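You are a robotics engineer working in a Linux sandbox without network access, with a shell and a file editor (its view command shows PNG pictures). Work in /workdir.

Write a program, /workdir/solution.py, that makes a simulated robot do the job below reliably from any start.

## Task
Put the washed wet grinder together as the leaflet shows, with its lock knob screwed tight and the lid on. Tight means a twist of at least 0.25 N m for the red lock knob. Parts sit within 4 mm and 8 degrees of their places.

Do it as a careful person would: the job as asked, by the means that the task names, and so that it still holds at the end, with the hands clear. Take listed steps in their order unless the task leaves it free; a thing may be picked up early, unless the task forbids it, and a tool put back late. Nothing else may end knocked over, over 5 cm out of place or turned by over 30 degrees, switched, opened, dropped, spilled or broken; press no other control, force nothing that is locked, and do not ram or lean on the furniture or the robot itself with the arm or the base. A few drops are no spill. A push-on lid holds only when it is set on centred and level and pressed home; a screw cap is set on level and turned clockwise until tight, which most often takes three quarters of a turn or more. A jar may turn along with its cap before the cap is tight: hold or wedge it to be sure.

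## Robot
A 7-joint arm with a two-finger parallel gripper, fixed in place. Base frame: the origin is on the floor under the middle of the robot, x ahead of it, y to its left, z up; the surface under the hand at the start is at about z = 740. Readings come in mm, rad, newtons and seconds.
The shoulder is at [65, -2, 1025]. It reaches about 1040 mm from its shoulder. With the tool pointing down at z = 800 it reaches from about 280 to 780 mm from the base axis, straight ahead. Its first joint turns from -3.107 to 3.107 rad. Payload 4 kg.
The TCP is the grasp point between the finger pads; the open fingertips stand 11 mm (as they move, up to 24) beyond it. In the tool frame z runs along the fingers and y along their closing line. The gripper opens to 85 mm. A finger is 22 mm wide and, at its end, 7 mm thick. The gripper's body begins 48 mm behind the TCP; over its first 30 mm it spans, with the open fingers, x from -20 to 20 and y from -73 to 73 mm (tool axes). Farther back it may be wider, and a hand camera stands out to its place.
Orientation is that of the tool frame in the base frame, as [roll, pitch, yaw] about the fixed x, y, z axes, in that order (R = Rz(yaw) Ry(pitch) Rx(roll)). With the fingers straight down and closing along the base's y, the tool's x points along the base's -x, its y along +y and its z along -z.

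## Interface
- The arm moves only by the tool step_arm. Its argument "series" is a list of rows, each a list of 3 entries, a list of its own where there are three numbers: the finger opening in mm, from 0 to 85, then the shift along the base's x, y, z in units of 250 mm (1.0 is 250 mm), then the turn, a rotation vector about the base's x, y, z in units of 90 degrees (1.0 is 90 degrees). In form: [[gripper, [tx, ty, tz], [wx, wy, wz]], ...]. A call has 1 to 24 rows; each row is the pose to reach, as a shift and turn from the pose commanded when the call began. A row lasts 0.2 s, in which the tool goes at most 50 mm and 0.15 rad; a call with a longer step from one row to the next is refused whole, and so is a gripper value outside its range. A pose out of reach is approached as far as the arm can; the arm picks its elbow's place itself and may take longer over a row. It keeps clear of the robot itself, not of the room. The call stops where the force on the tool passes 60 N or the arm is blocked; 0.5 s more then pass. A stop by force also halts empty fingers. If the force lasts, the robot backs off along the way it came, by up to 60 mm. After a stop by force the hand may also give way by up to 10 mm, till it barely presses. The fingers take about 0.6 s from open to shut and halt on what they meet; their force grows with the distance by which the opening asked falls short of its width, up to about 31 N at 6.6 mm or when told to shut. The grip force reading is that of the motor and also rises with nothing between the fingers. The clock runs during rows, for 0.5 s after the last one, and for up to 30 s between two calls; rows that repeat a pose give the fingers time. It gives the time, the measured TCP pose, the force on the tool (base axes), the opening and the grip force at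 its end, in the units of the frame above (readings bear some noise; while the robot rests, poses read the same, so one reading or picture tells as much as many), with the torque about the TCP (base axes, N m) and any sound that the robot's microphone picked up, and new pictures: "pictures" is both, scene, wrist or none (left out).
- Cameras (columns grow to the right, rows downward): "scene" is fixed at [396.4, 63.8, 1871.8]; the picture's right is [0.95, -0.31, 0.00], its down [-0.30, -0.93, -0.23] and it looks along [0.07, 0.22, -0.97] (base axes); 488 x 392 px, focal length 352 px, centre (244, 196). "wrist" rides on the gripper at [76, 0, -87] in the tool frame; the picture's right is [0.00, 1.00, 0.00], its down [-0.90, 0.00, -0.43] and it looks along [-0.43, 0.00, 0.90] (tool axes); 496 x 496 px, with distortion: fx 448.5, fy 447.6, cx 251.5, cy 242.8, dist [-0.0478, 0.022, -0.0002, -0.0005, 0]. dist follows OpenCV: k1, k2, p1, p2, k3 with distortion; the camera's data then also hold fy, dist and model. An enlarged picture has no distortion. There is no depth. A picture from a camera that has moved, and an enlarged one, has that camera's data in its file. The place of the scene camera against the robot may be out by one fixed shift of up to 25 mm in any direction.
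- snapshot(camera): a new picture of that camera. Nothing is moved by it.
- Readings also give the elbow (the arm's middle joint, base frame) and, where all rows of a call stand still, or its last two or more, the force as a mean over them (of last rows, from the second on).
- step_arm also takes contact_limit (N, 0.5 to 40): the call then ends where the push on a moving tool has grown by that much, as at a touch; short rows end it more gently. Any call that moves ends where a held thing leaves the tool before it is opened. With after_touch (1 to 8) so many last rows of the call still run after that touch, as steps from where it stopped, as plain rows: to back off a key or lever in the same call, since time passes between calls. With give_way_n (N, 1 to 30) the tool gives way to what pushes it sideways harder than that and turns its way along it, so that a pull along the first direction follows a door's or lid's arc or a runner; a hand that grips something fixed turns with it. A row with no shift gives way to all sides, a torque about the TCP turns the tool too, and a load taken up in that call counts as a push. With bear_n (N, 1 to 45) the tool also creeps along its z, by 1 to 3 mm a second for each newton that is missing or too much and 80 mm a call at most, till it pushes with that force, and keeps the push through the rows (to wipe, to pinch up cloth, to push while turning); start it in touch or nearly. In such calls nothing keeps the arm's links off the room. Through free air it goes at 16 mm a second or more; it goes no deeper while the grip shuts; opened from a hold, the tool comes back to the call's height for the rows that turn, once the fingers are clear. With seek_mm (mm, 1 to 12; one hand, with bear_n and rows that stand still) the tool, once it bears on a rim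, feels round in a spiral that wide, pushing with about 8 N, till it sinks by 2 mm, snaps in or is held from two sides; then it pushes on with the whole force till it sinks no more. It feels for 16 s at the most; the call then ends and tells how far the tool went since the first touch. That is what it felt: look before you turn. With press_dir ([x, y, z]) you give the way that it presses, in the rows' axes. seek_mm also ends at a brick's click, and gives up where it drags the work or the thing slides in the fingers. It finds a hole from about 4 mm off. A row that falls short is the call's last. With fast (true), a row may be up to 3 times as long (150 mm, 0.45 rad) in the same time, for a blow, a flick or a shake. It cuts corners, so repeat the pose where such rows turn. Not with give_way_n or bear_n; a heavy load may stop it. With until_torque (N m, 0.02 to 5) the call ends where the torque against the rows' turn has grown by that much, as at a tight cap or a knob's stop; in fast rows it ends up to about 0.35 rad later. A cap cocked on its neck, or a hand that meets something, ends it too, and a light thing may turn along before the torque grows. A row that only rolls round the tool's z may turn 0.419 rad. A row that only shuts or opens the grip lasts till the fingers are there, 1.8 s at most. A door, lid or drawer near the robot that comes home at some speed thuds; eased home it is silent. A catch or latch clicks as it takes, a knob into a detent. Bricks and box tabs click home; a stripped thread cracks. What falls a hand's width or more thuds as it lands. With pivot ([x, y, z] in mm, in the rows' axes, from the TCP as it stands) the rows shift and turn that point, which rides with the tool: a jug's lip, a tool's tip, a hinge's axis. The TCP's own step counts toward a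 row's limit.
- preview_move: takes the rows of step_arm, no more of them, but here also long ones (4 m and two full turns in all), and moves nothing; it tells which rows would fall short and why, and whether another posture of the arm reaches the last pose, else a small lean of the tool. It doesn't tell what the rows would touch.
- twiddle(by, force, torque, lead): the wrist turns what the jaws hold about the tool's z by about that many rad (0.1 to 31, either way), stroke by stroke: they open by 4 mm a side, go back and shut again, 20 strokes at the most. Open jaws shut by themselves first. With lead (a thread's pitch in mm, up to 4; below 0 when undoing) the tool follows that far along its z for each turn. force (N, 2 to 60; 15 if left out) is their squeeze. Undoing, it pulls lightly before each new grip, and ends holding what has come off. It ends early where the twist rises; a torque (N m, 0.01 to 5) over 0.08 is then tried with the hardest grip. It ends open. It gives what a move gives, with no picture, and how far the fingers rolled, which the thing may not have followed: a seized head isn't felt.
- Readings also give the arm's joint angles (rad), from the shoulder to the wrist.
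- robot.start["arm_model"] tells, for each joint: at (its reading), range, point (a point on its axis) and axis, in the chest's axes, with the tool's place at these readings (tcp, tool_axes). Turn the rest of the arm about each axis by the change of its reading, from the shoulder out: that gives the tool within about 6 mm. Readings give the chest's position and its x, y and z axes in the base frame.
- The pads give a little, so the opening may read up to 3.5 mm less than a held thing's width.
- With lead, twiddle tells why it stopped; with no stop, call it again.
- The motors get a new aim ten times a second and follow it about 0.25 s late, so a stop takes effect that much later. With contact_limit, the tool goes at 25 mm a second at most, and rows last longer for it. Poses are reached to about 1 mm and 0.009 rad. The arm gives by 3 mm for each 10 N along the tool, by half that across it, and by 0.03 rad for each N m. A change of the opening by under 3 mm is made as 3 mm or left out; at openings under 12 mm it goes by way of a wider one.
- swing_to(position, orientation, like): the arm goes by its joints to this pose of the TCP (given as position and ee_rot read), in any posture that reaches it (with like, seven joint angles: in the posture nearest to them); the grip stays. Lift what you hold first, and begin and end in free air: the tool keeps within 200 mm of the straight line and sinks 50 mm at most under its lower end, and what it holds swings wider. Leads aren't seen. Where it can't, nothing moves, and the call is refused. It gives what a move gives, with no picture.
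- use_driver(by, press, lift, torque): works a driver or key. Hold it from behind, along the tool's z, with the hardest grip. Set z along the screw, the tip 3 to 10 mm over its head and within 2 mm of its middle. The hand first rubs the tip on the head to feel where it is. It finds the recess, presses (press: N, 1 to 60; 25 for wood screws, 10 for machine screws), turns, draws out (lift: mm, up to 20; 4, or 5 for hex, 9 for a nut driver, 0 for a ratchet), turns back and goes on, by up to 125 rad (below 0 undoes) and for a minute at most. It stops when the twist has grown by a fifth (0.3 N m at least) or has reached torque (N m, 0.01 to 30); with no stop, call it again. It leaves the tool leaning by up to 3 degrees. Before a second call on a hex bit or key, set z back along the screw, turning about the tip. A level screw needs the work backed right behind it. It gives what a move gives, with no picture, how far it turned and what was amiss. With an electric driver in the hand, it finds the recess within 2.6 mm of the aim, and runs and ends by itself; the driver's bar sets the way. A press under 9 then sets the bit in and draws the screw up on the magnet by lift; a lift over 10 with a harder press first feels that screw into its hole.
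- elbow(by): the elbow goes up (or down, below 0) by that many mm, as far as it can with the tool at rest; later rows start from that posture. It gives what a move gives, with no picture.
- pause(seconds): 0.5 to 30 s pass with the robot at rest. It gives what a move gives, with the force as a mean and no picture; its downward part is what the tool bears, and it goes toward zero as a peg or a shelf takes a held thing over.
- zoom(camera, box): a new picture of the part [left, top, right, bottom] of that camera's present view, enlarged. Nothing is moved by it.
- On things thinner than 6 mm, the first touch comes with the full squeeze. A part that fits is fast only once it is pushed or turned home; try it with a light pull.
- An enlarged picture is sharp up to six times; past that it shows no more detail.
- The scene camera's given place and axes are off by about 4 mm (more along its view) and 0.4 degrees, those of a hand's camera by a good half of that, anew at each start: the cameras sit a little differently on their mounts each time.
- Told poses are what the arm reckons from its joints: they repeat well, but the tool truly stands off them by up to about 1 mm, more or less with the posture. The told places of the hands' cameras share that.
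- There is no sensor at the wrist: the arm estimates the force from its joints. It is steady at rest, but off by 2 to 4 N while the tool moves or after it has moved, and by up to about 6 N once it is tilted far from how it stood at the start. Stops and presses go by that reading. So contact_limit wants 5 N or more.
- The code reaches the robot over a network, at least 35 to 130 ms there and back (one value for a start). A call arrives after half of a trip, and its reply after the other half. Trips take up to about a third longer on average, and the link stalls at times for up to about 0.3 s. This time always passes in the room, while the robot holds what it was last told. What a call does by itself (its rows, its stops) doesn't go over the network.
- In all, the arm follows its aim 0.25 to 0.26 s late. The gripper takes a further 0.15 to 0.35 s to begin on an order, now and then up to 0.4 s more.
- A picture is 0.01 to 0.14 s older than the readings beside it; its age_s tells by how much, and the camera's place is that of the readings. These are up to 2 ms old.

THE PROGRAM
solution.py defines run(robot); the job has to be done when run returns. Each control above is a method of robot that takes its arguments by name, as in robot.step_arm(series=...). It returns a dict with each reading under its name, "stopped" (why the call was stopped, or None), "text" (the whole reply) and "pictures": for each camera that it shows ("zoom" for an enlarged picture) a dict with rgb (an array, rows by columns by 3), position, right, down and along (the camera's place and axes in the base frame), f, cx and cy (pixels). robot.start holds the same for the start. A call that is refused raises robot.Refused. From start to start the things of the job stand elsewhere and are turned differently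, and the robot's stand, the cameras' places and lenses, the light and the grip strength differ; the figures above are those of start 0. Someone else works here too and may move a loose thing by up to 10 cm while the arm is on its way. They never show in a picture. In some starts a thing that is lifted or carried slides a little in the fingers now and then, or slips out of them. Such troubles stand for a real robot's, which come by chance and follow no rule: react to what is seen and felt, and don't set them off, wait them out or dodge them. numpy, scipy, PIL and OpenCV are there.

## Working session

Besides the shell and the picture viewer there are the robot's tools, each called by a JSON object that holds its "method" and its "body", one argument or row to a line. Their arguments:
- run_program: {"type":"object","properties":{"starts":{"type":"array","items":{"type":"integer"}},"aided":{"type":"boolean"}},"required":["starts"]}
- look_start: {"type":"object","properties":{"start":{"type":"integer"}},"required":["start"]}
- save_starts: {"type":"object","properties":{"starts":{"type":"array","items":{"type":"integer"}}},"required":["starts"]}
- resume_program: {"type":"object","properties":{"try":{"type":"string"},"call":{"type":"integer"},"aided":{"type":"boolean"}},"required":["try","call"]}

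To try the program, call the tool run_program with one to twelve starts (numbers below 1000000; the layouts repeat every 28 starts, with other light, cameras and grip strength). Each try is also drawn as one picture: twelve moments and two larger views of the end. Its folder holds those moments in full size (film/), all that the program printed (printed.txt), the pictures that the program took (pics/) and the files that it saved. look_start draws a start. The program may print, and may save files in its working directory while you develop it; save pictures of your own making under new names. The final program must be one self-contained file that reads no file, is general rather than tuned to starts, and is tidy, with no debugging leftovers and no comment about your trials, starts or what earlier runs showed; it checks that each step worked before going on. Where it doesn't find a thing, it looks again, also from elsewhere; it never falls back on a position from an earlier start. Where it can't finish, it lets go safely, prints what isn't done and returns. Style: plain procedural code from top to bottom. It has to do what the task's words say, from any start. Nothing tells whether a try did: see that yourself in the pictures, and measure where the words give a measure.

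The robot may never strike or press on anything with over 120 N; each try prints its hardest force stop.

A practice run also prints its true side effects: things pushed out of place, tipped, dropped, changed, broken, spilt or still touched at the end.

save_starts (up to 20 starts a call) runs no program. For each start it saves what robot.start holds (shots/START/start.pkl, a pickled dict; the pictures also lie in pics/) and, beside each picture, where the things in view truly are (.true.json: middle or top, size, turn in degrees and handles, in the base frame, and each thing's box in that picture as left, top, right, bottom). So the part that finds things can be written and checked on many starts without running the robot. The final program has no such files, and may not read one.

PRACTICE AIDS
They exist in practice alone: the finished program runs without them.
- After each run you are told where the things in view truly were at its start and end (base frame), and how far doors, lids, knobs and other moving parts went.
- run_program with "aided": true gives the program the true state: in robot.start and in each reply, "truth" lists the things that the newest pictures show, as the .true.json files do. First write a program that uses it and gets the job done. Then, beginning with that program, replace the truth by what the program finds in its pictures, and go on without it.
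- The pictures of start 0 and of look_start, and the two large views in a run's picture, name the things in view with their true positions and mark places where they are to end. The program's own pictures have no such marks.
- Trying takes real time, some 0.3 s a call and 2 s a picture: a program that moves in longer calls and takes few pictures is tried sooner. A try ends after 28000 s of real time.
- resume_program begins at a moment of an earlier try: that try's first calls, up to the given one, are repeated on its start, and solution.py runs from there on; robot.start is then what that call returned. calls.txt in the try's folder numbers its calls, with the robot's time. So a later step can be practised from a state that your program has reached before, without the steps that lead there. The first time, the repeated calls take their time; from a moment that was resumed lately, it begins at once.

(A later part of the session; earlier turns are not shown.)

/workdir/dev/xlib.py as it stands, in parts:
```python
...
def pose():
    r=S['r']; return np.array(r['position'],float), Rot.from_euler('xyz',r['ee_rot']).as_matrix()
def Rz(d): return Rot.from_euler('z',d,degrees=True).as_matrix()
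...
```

View /workdir/pics/a.png

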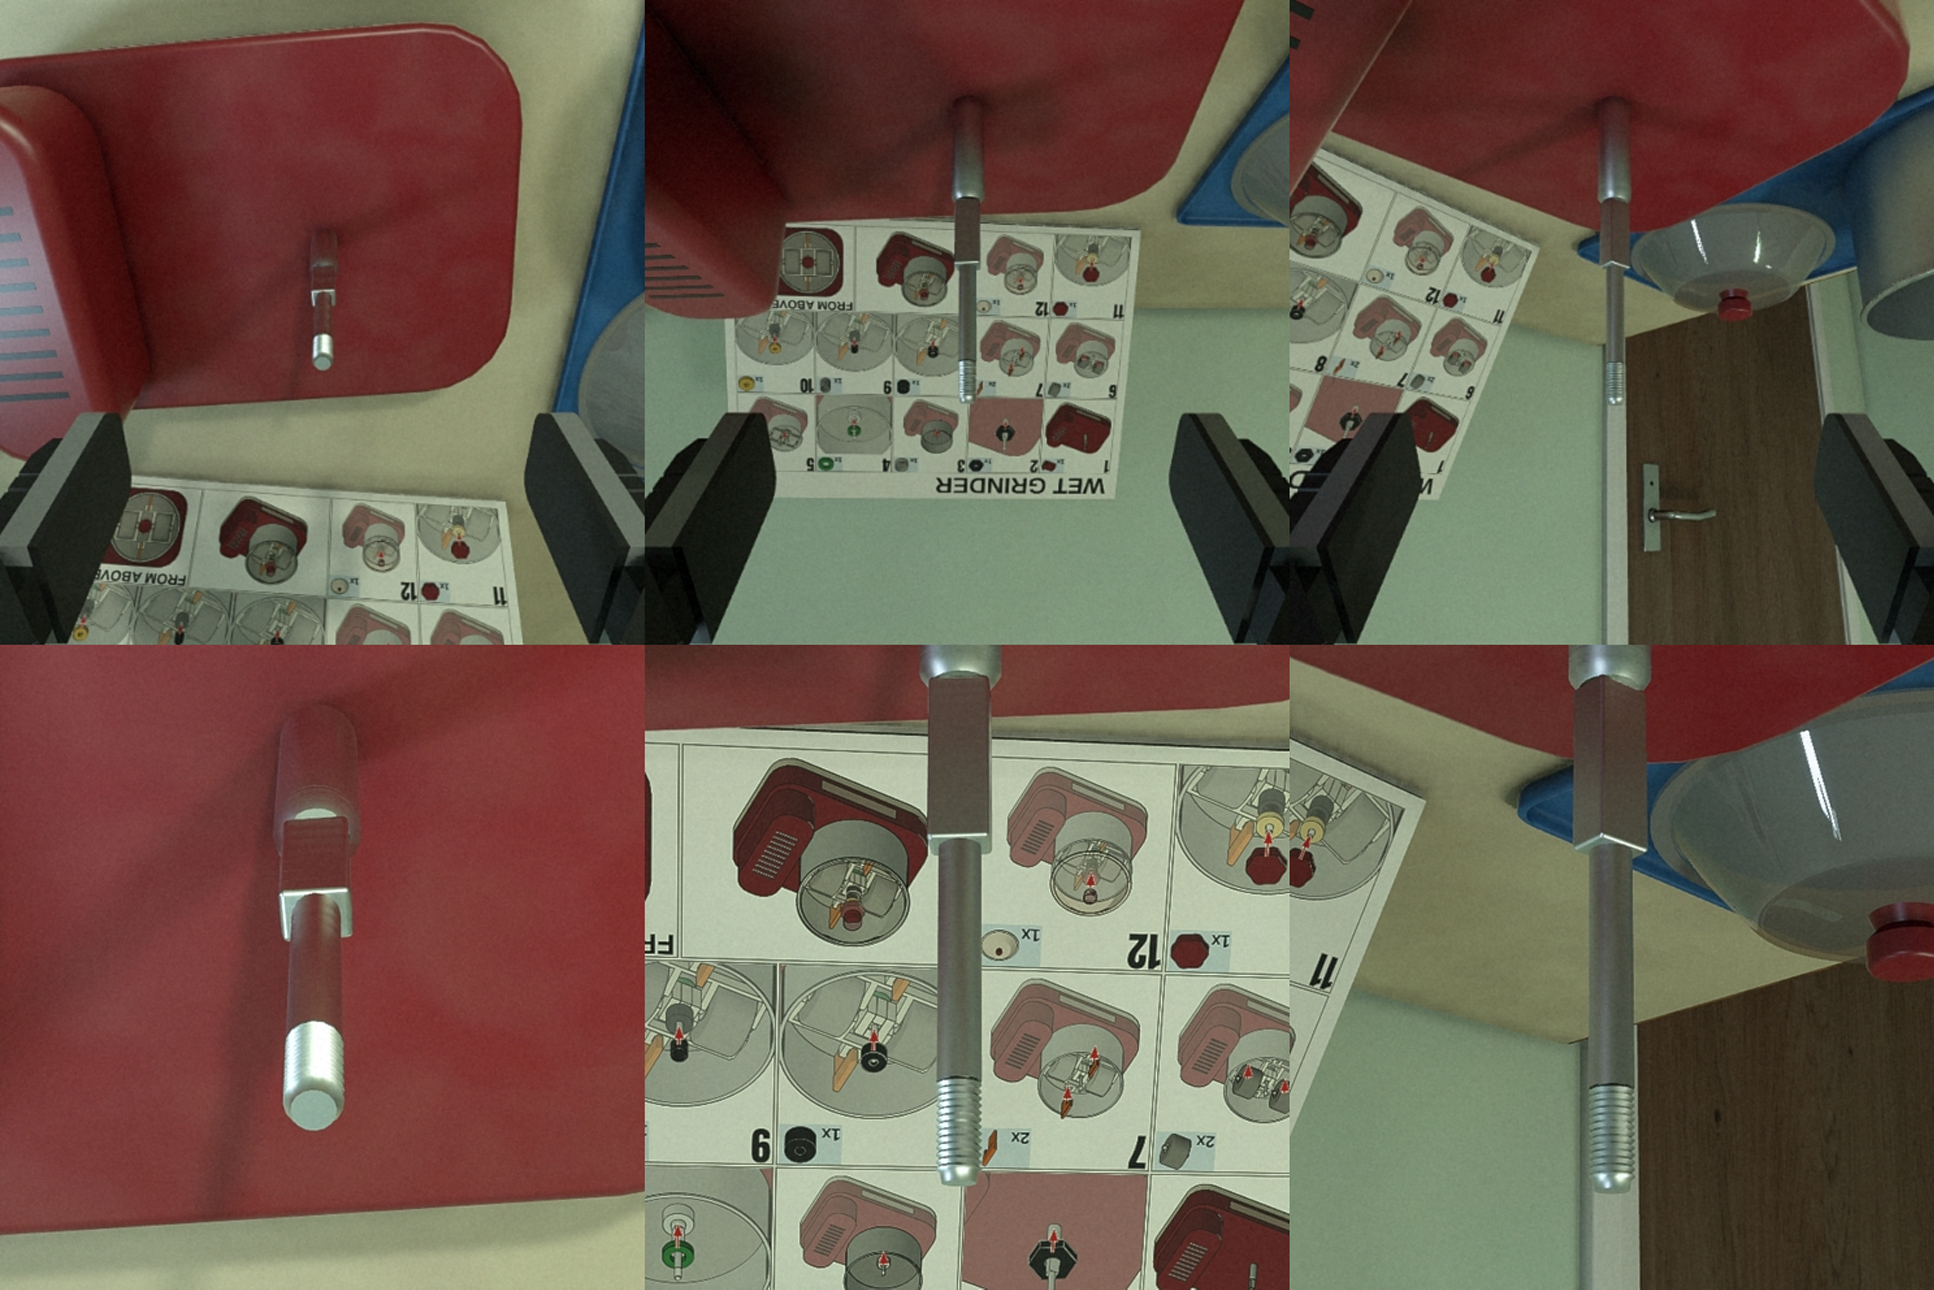

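View /workdir/pics/b.png

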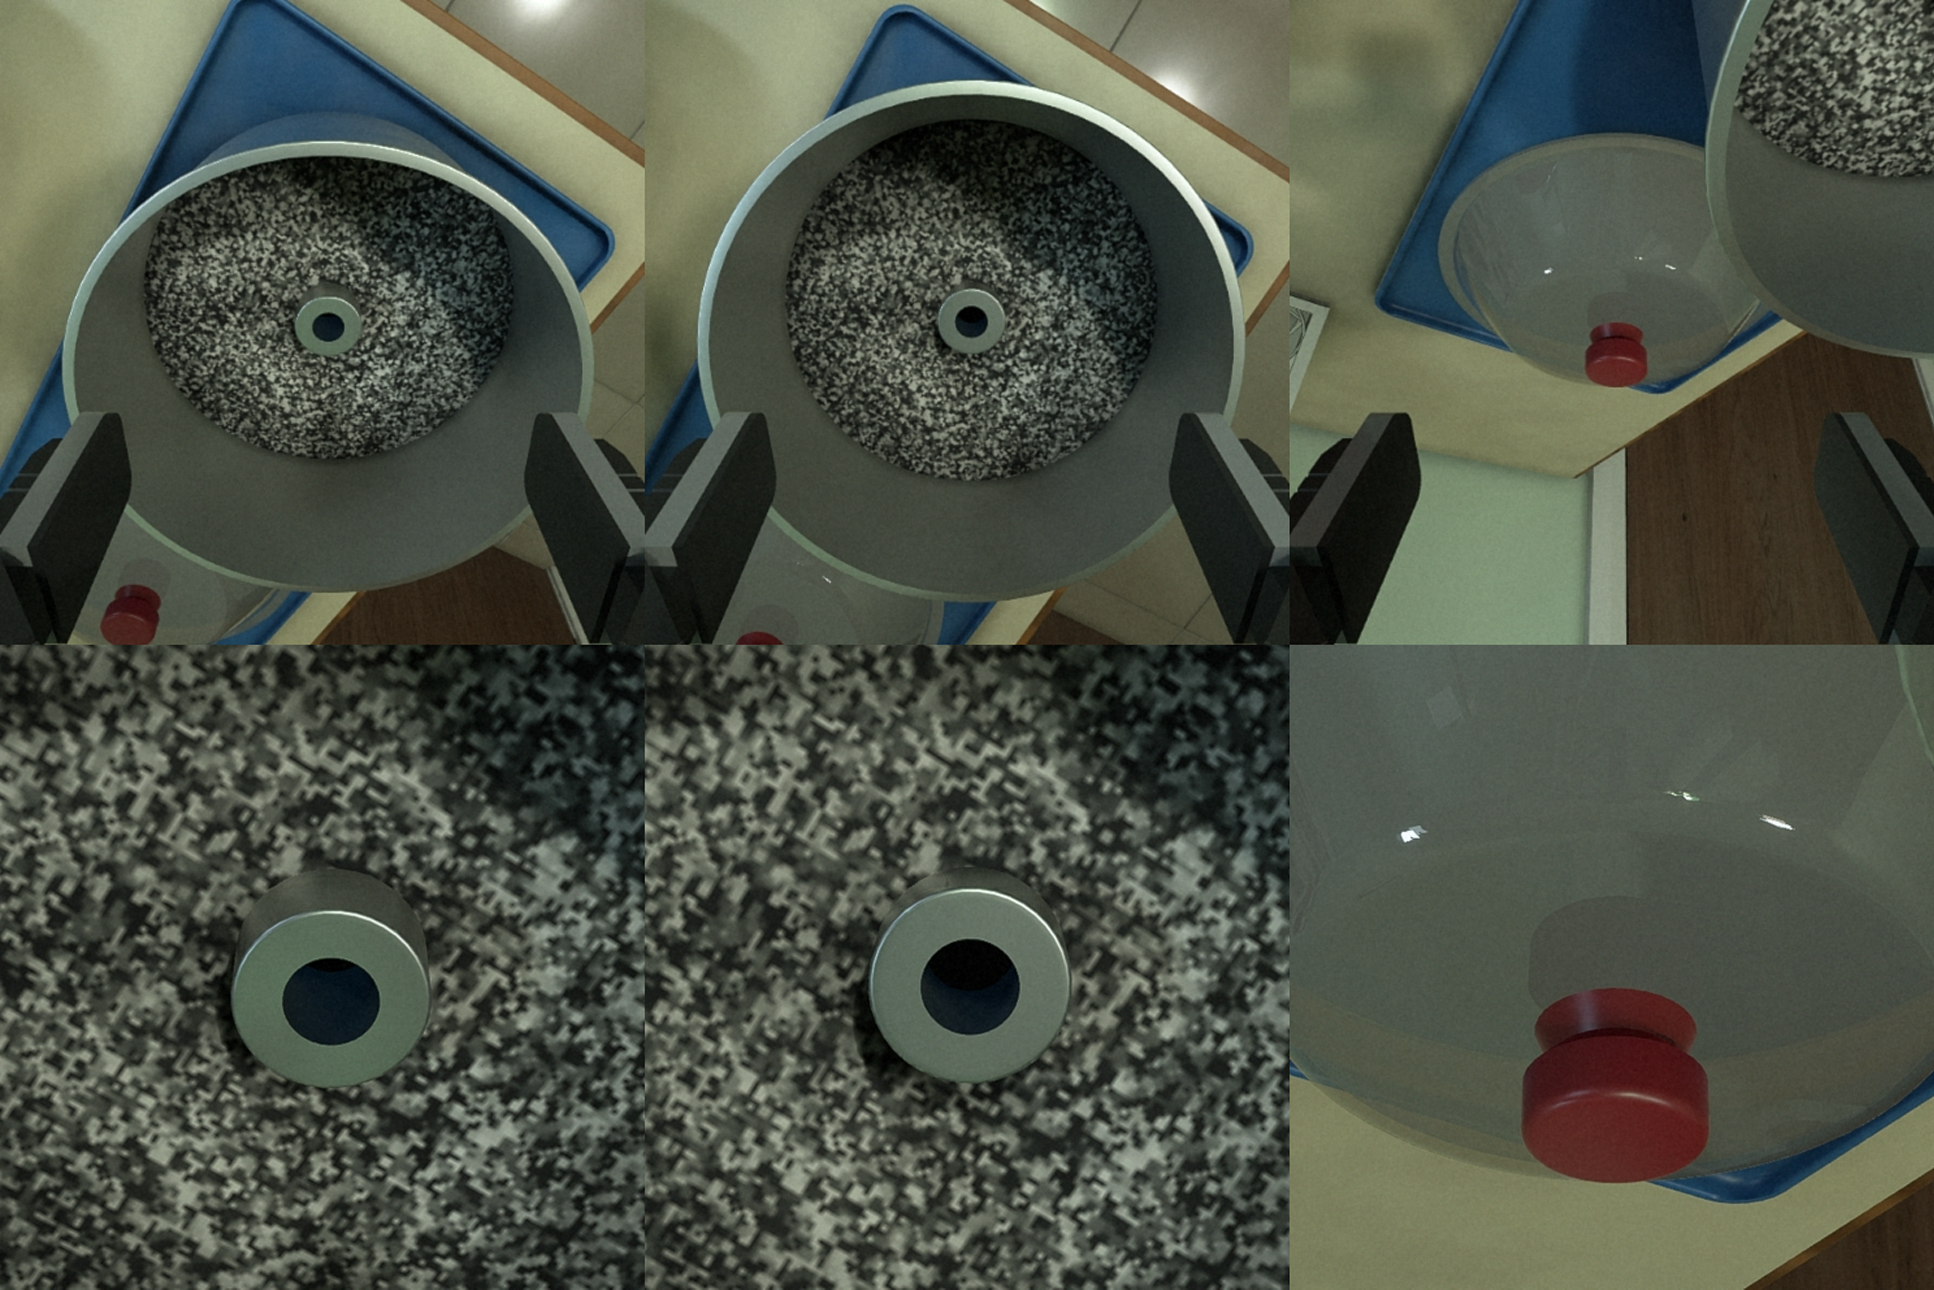

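View /workdir/pics/c.png

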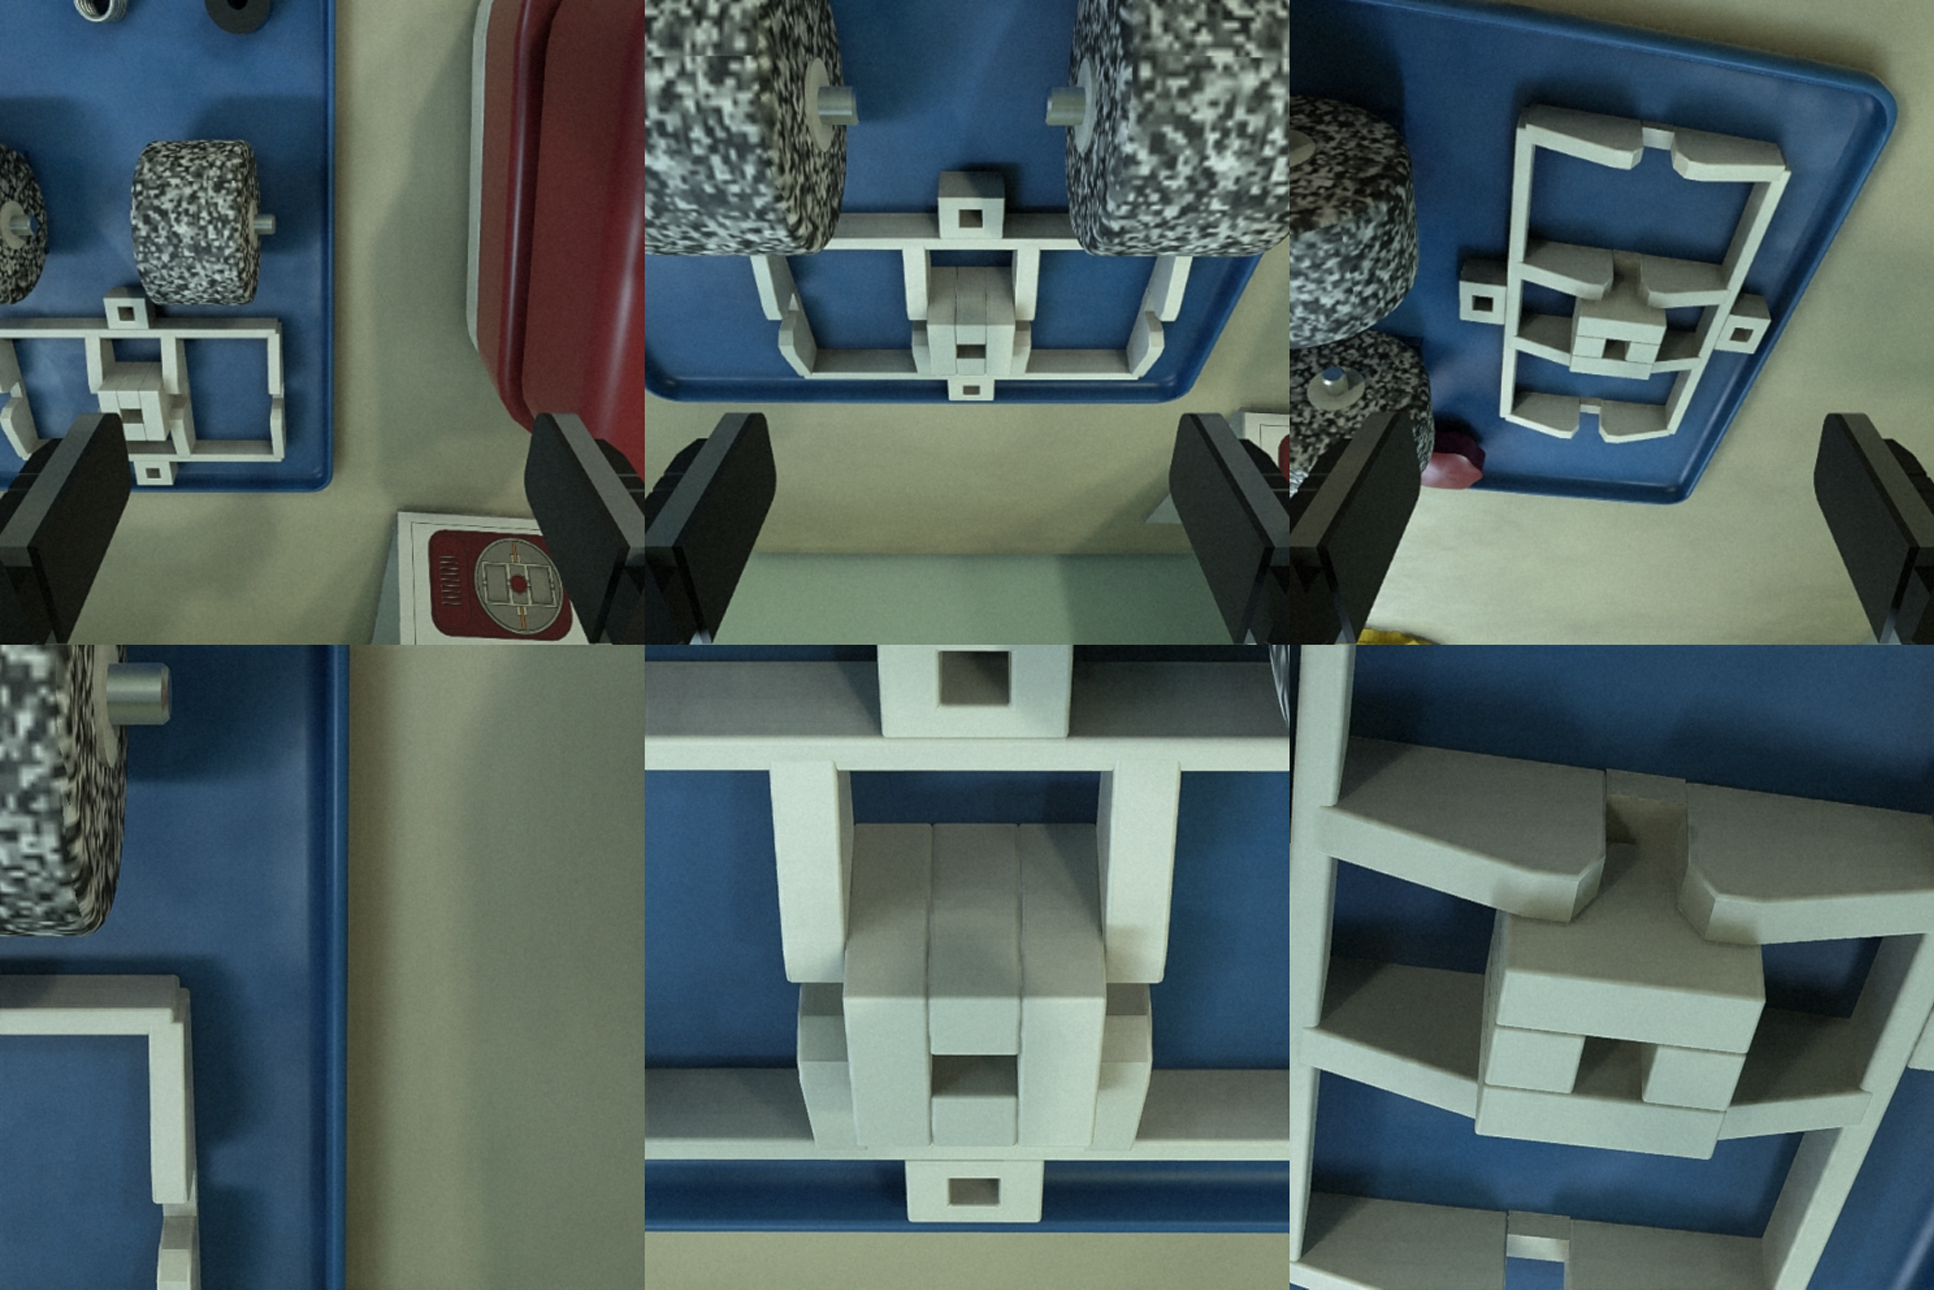

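View /workdir/pics/d.png

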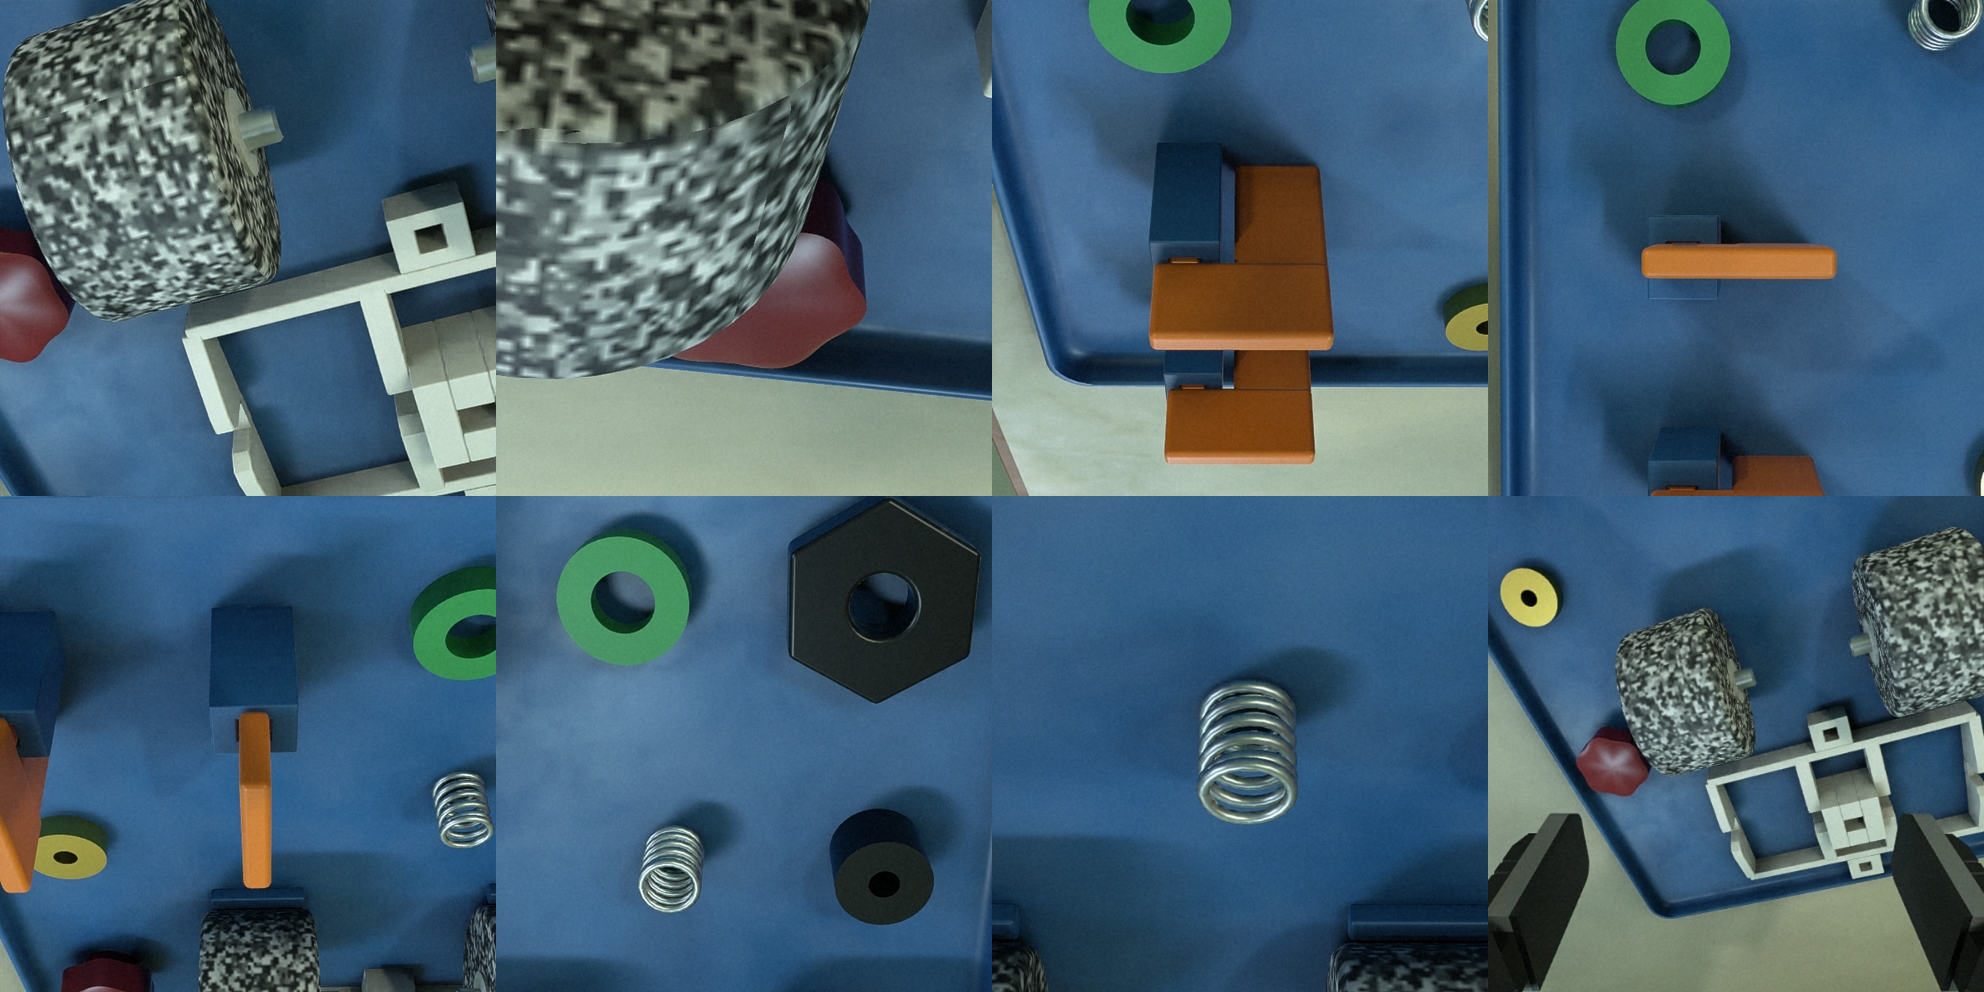

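```bash
cd /workdir; cat > dev/geo.py <<'E'
import numpy as np, cv2, pickle
np.set_printoptions(precision=2,suppress=True,linewidth=160)
def load(f): return pickle.load(open(f+'.pkl','rb'))
def proj(p,X):
    X=np.atleast_2d(X)-p['position']
    x=X@p['right']/(X@p['along']); y=X@p['down']/(X@p['along'])
    if 'dist' in p and p['dist'] is not None:
        k1,k2,p1,p2,k3=p['dist']; r=x*x+y*y; s=1+k1*r+k2*r*r+k3*r**3
        x,y=x*s+2*p1*x*y+p2*(r+2*x*x), y*s+p1*(r+2*y*y)+2*p2*x*y
    return np.stack([x*p['f']+p['cx'],y*p.get('fy',p['f'])+p['cy']],1)
def ray(p,u):
    u=np.atleast_2d(u).astype(float)
    K=np.array([[p['f'],0,p['cx']],[0,p.get('fy',p['f']),p['cy']],[0,0,1]])
    n=cv2.undistortPoints(u[:,None],K,np.array(p.get('dist',[0,0,0,0,0]),float))[:,0]
    d=n[:,:1]*p['right']+n[:,1:]*p['down']+p['along']
    return d/np.linalg.norm(d,axis=1,keepdims=True)
def onz(p,u,z):
    d=ray(p,u); return p['position']+d*((z-p['position'][2])/d[:,2])[:,None]
def onplane(p,u,o,n):
    d=ray(p,u); n=np.array(n,float); return p['position']+d*((np.array(o)-p['position'])@n/(d@n))[:,None]
def tri(*a):
    A=np.zeros((3,3)); b=np.zeros(3)
    for p,u in a:
        d=ray(p,u)[0]; M=np.eye(3)-np.outer(d,d); A+=M; b+=M@p['position']
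    X=np.linalg.solve(A,b)
    return X,[round(float(np.linalg.norm(proj(p,X)[0]-u)),1) for p,u in a]
def ortho(p,o,ex,ey,w,h,s):
    "rectified view of the plane o+a*ex+b*ey, s px per mm"
    a,b=np.meshgrid((np.arange(int(w*s))+.5)/s-w/2,h/2-(np.arange(int(h*s))+.5)/s)
    X=np.array(o)+a.reshape(-1,1)*np.array(ex)+b.reshape(-1,1)*np.array(ey)
    u=proj(p,X).astype(np.float32).reshape(*a.shape,2)
    return cv2.remap(p['rgb'],u[...,0]-.5,u[...,1]-.5,cv2.INTER_CUBIC)
def grid(im,s,step=10):
    im=im.copy(); h,w=im.shape[:2]
    for a in np.arange(-300,301,step):
        x=int(round(w/2+a*s)); y=int(round(h/2-a*s))
        if 0<=x<w: im[:,x]=im[:,x]*.6+np.array([100,100,0]); cv2.putText(im,str(a),(x+1,10),0,.35,(255,255,0))
        if 0<=y<h: im[y]=im[y]*.6+np.array([100,100,0]); cv2.putText(im,str(a),(1,y-1),0,.35,(255,255,0))
    return im
E
cat > dev/m1.py <<'E'
from geo import *
d='../runs/005_start3/'
L=lambda n: load(d+n)
def m(x,y): return np.array([x/1.3%496,y/1.3%496])
print('tip',tri((L('sh0z'),m(314,1110)),(L('sh1z'),m(959,1182)),(L('sh2z'),m(1613,1188))))
X=tri((L('sh0z'),m(314,1110)),(L('sh1z'),m(959,1182)),(L('sh2z'),m(1613,1188)))[0]
o=[X[0],X[1],900]
a=grid(ortho(L('sh1z'),o,[0,-1,0],[0,0,1],40,180,7),7)
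b=grid(ortho(L('sh1'),o,[0,-1,0],[0,0,1],40,180,7),7)
c=grid(ortho(L('sh2z'),o,[.707,-.707,0],[0,0,1],40,180,7),7)
cv2.imwrite('../pics/a.png',np.hstack([a,b,c])[...,::-1])
print('hub',tri((L('dr0z'),m(331,1001)),(L('dr1z'),m(970,987))))
for n,u in [('dr0z',[(283,1001),(379,1001),(232,998),(430,998)]),('dr1z',[(921,987),(1019,987),(870,985),(1070,985)])]:
    print(onz(L(n),[m(*x) for x in u],785))
print('cradle hole', tri((L('cr1z'),m(974,1075)),(L('cr2z'),m(1611,1069)),(L('cr0'),m(131,416))))
print('socket near', tri((L('cr1z'),m(974,678)),(L('cr2'),m(1483,304)),(L('cr0'),m(125,314))))
print('socket far', tri((L('cr1z'),m(974,1191)),(L('cr2'),m(1743,334)),(L('cr0'),m(153,472))))
E
cd dev; python3 m1.py
```

```text
tip (array([645.69,  75.2 , 981.04]), [4.0, 2.3, 3.7])
hub (array([550.13, 414.1 , 791.89]), [2.7, 2.6])
[[557.19 408.81 785.  ]
 [548.35 423.9  785.  ]
 [561.36 400.49 785.  ]
 [543.14 431.59 785.  ]]
[[556.34 406.87 785.  ]
 [547.64 422.06 785.  ]
 [560.54 398.78 785.  ]
 [542.8  429.78 785.  ]]
cradle hole (array([ 789.56, -334.4 ,  781.72]), [2.4, 2.5, 1.0])
socket near (array([ 732.02, -334.56,  763.8 ]), [3.0, 0.4, 0.8])
socket far (array([ 848.46, -334.5 ,  763.29]), [1.2, 0.3, 0.5])
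```

View /workdir/pics/a.png

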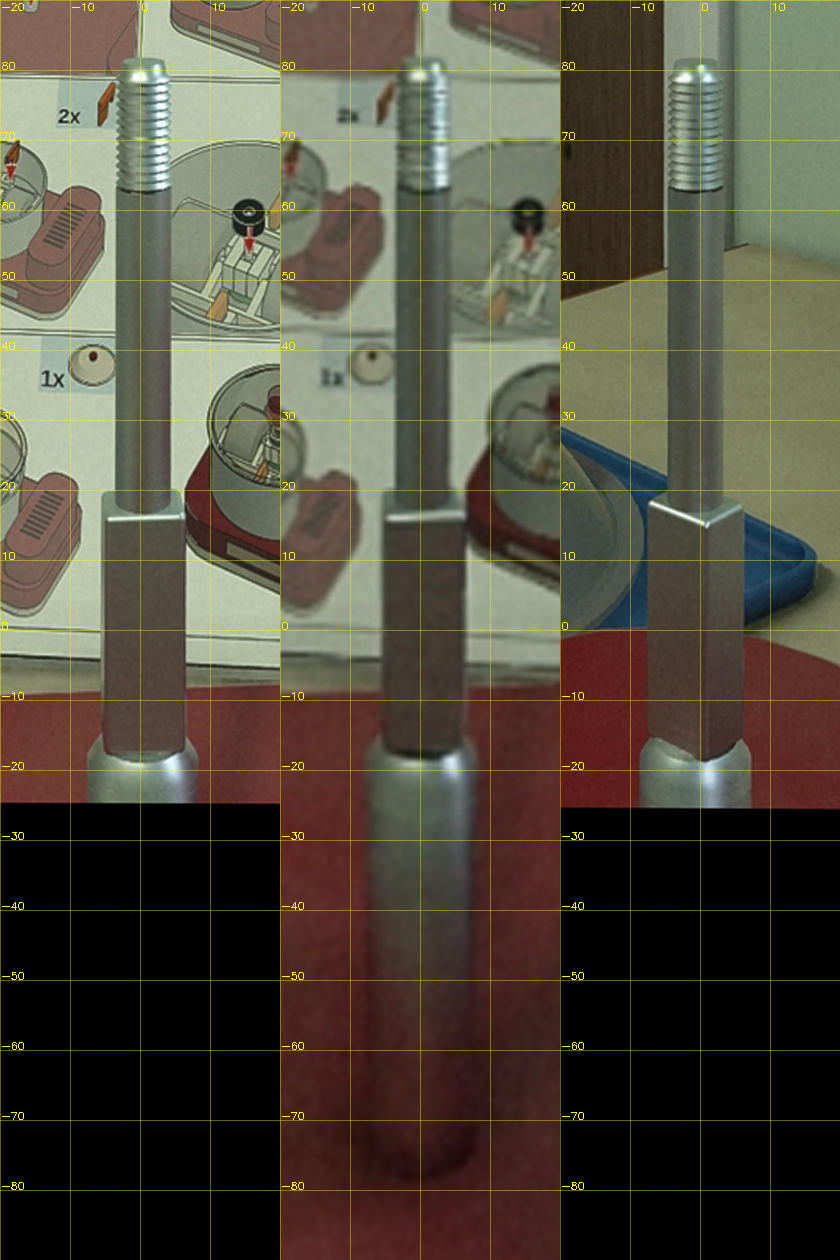

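```bash
cd /workdir/dev; cat > m2.py <<'E'
from geo import *
d='../runs/005_start3/'
L=lambda n: load(d+n)
ex,ey=[0,-1,0],[1,0,0]
a=grid(ortho(L('cr2'),[790,-334.5,763.5],ex,ey,190,150,5),5)
b=grid(ortho(L('cr1z'),[789.6,-334.4,781.7],ex,ey,60,60,12.5),12.5,5)
c=grid(ortho(L('cr2z'),[790,-334.5+24,760],[1,0,0],[0,0,1],110,50,8.64),8.64,5)
e=grid(ortho(L('cr1z'),[732,-334.5,763.8],ex,ey,60,34.56,12.5),12.5,5)
def hs(*a):
    h=max(i.shape[0] for i in a); return np.hstack([cv2.copyMakeBorder(i,0,h-i.shape[0],0,0,0) for i in a])
def vs(*a):
    h=max(i.shape[1] for i in a); return np.vstack([cv2.copyMakeBorder(i,0,0,0,h-i.shape[1],0) for i in a])
cv2.imwrite('../pics/a.png',vs(hs(a,b),hs(c,e))[...,::-1])
a=grid(ortho(L('wi0z'),[506,-396,780],[1,0,0],[0,0,1],80,90,8),8,5)
b=grid(ortho(L('sm0z'),[485,-300,762],ex,ey,130,70,7),7,5)
c=grid(ortho(L('sm0z'),[570,-292,767],ex,ey,130,50,7),7,5)
e=grid(ortho(L('dr1z'),[550,414,792],ex,ey,50,50,10),10,5)
f=grid(ortho(L('dr1'),[550,414,872],ex,ey,230,230,3),3,10)
g=grid(ortho(L('cr0'),[671,-280,787],ex,ey,100,100,7),7,5)
cv2.imwrite('../pics/b.png',vs(hs(a,vs(b,c)),hs(e,f,g))[...,::-1])
E
python3 m2.py
```

```text
(no output)
```

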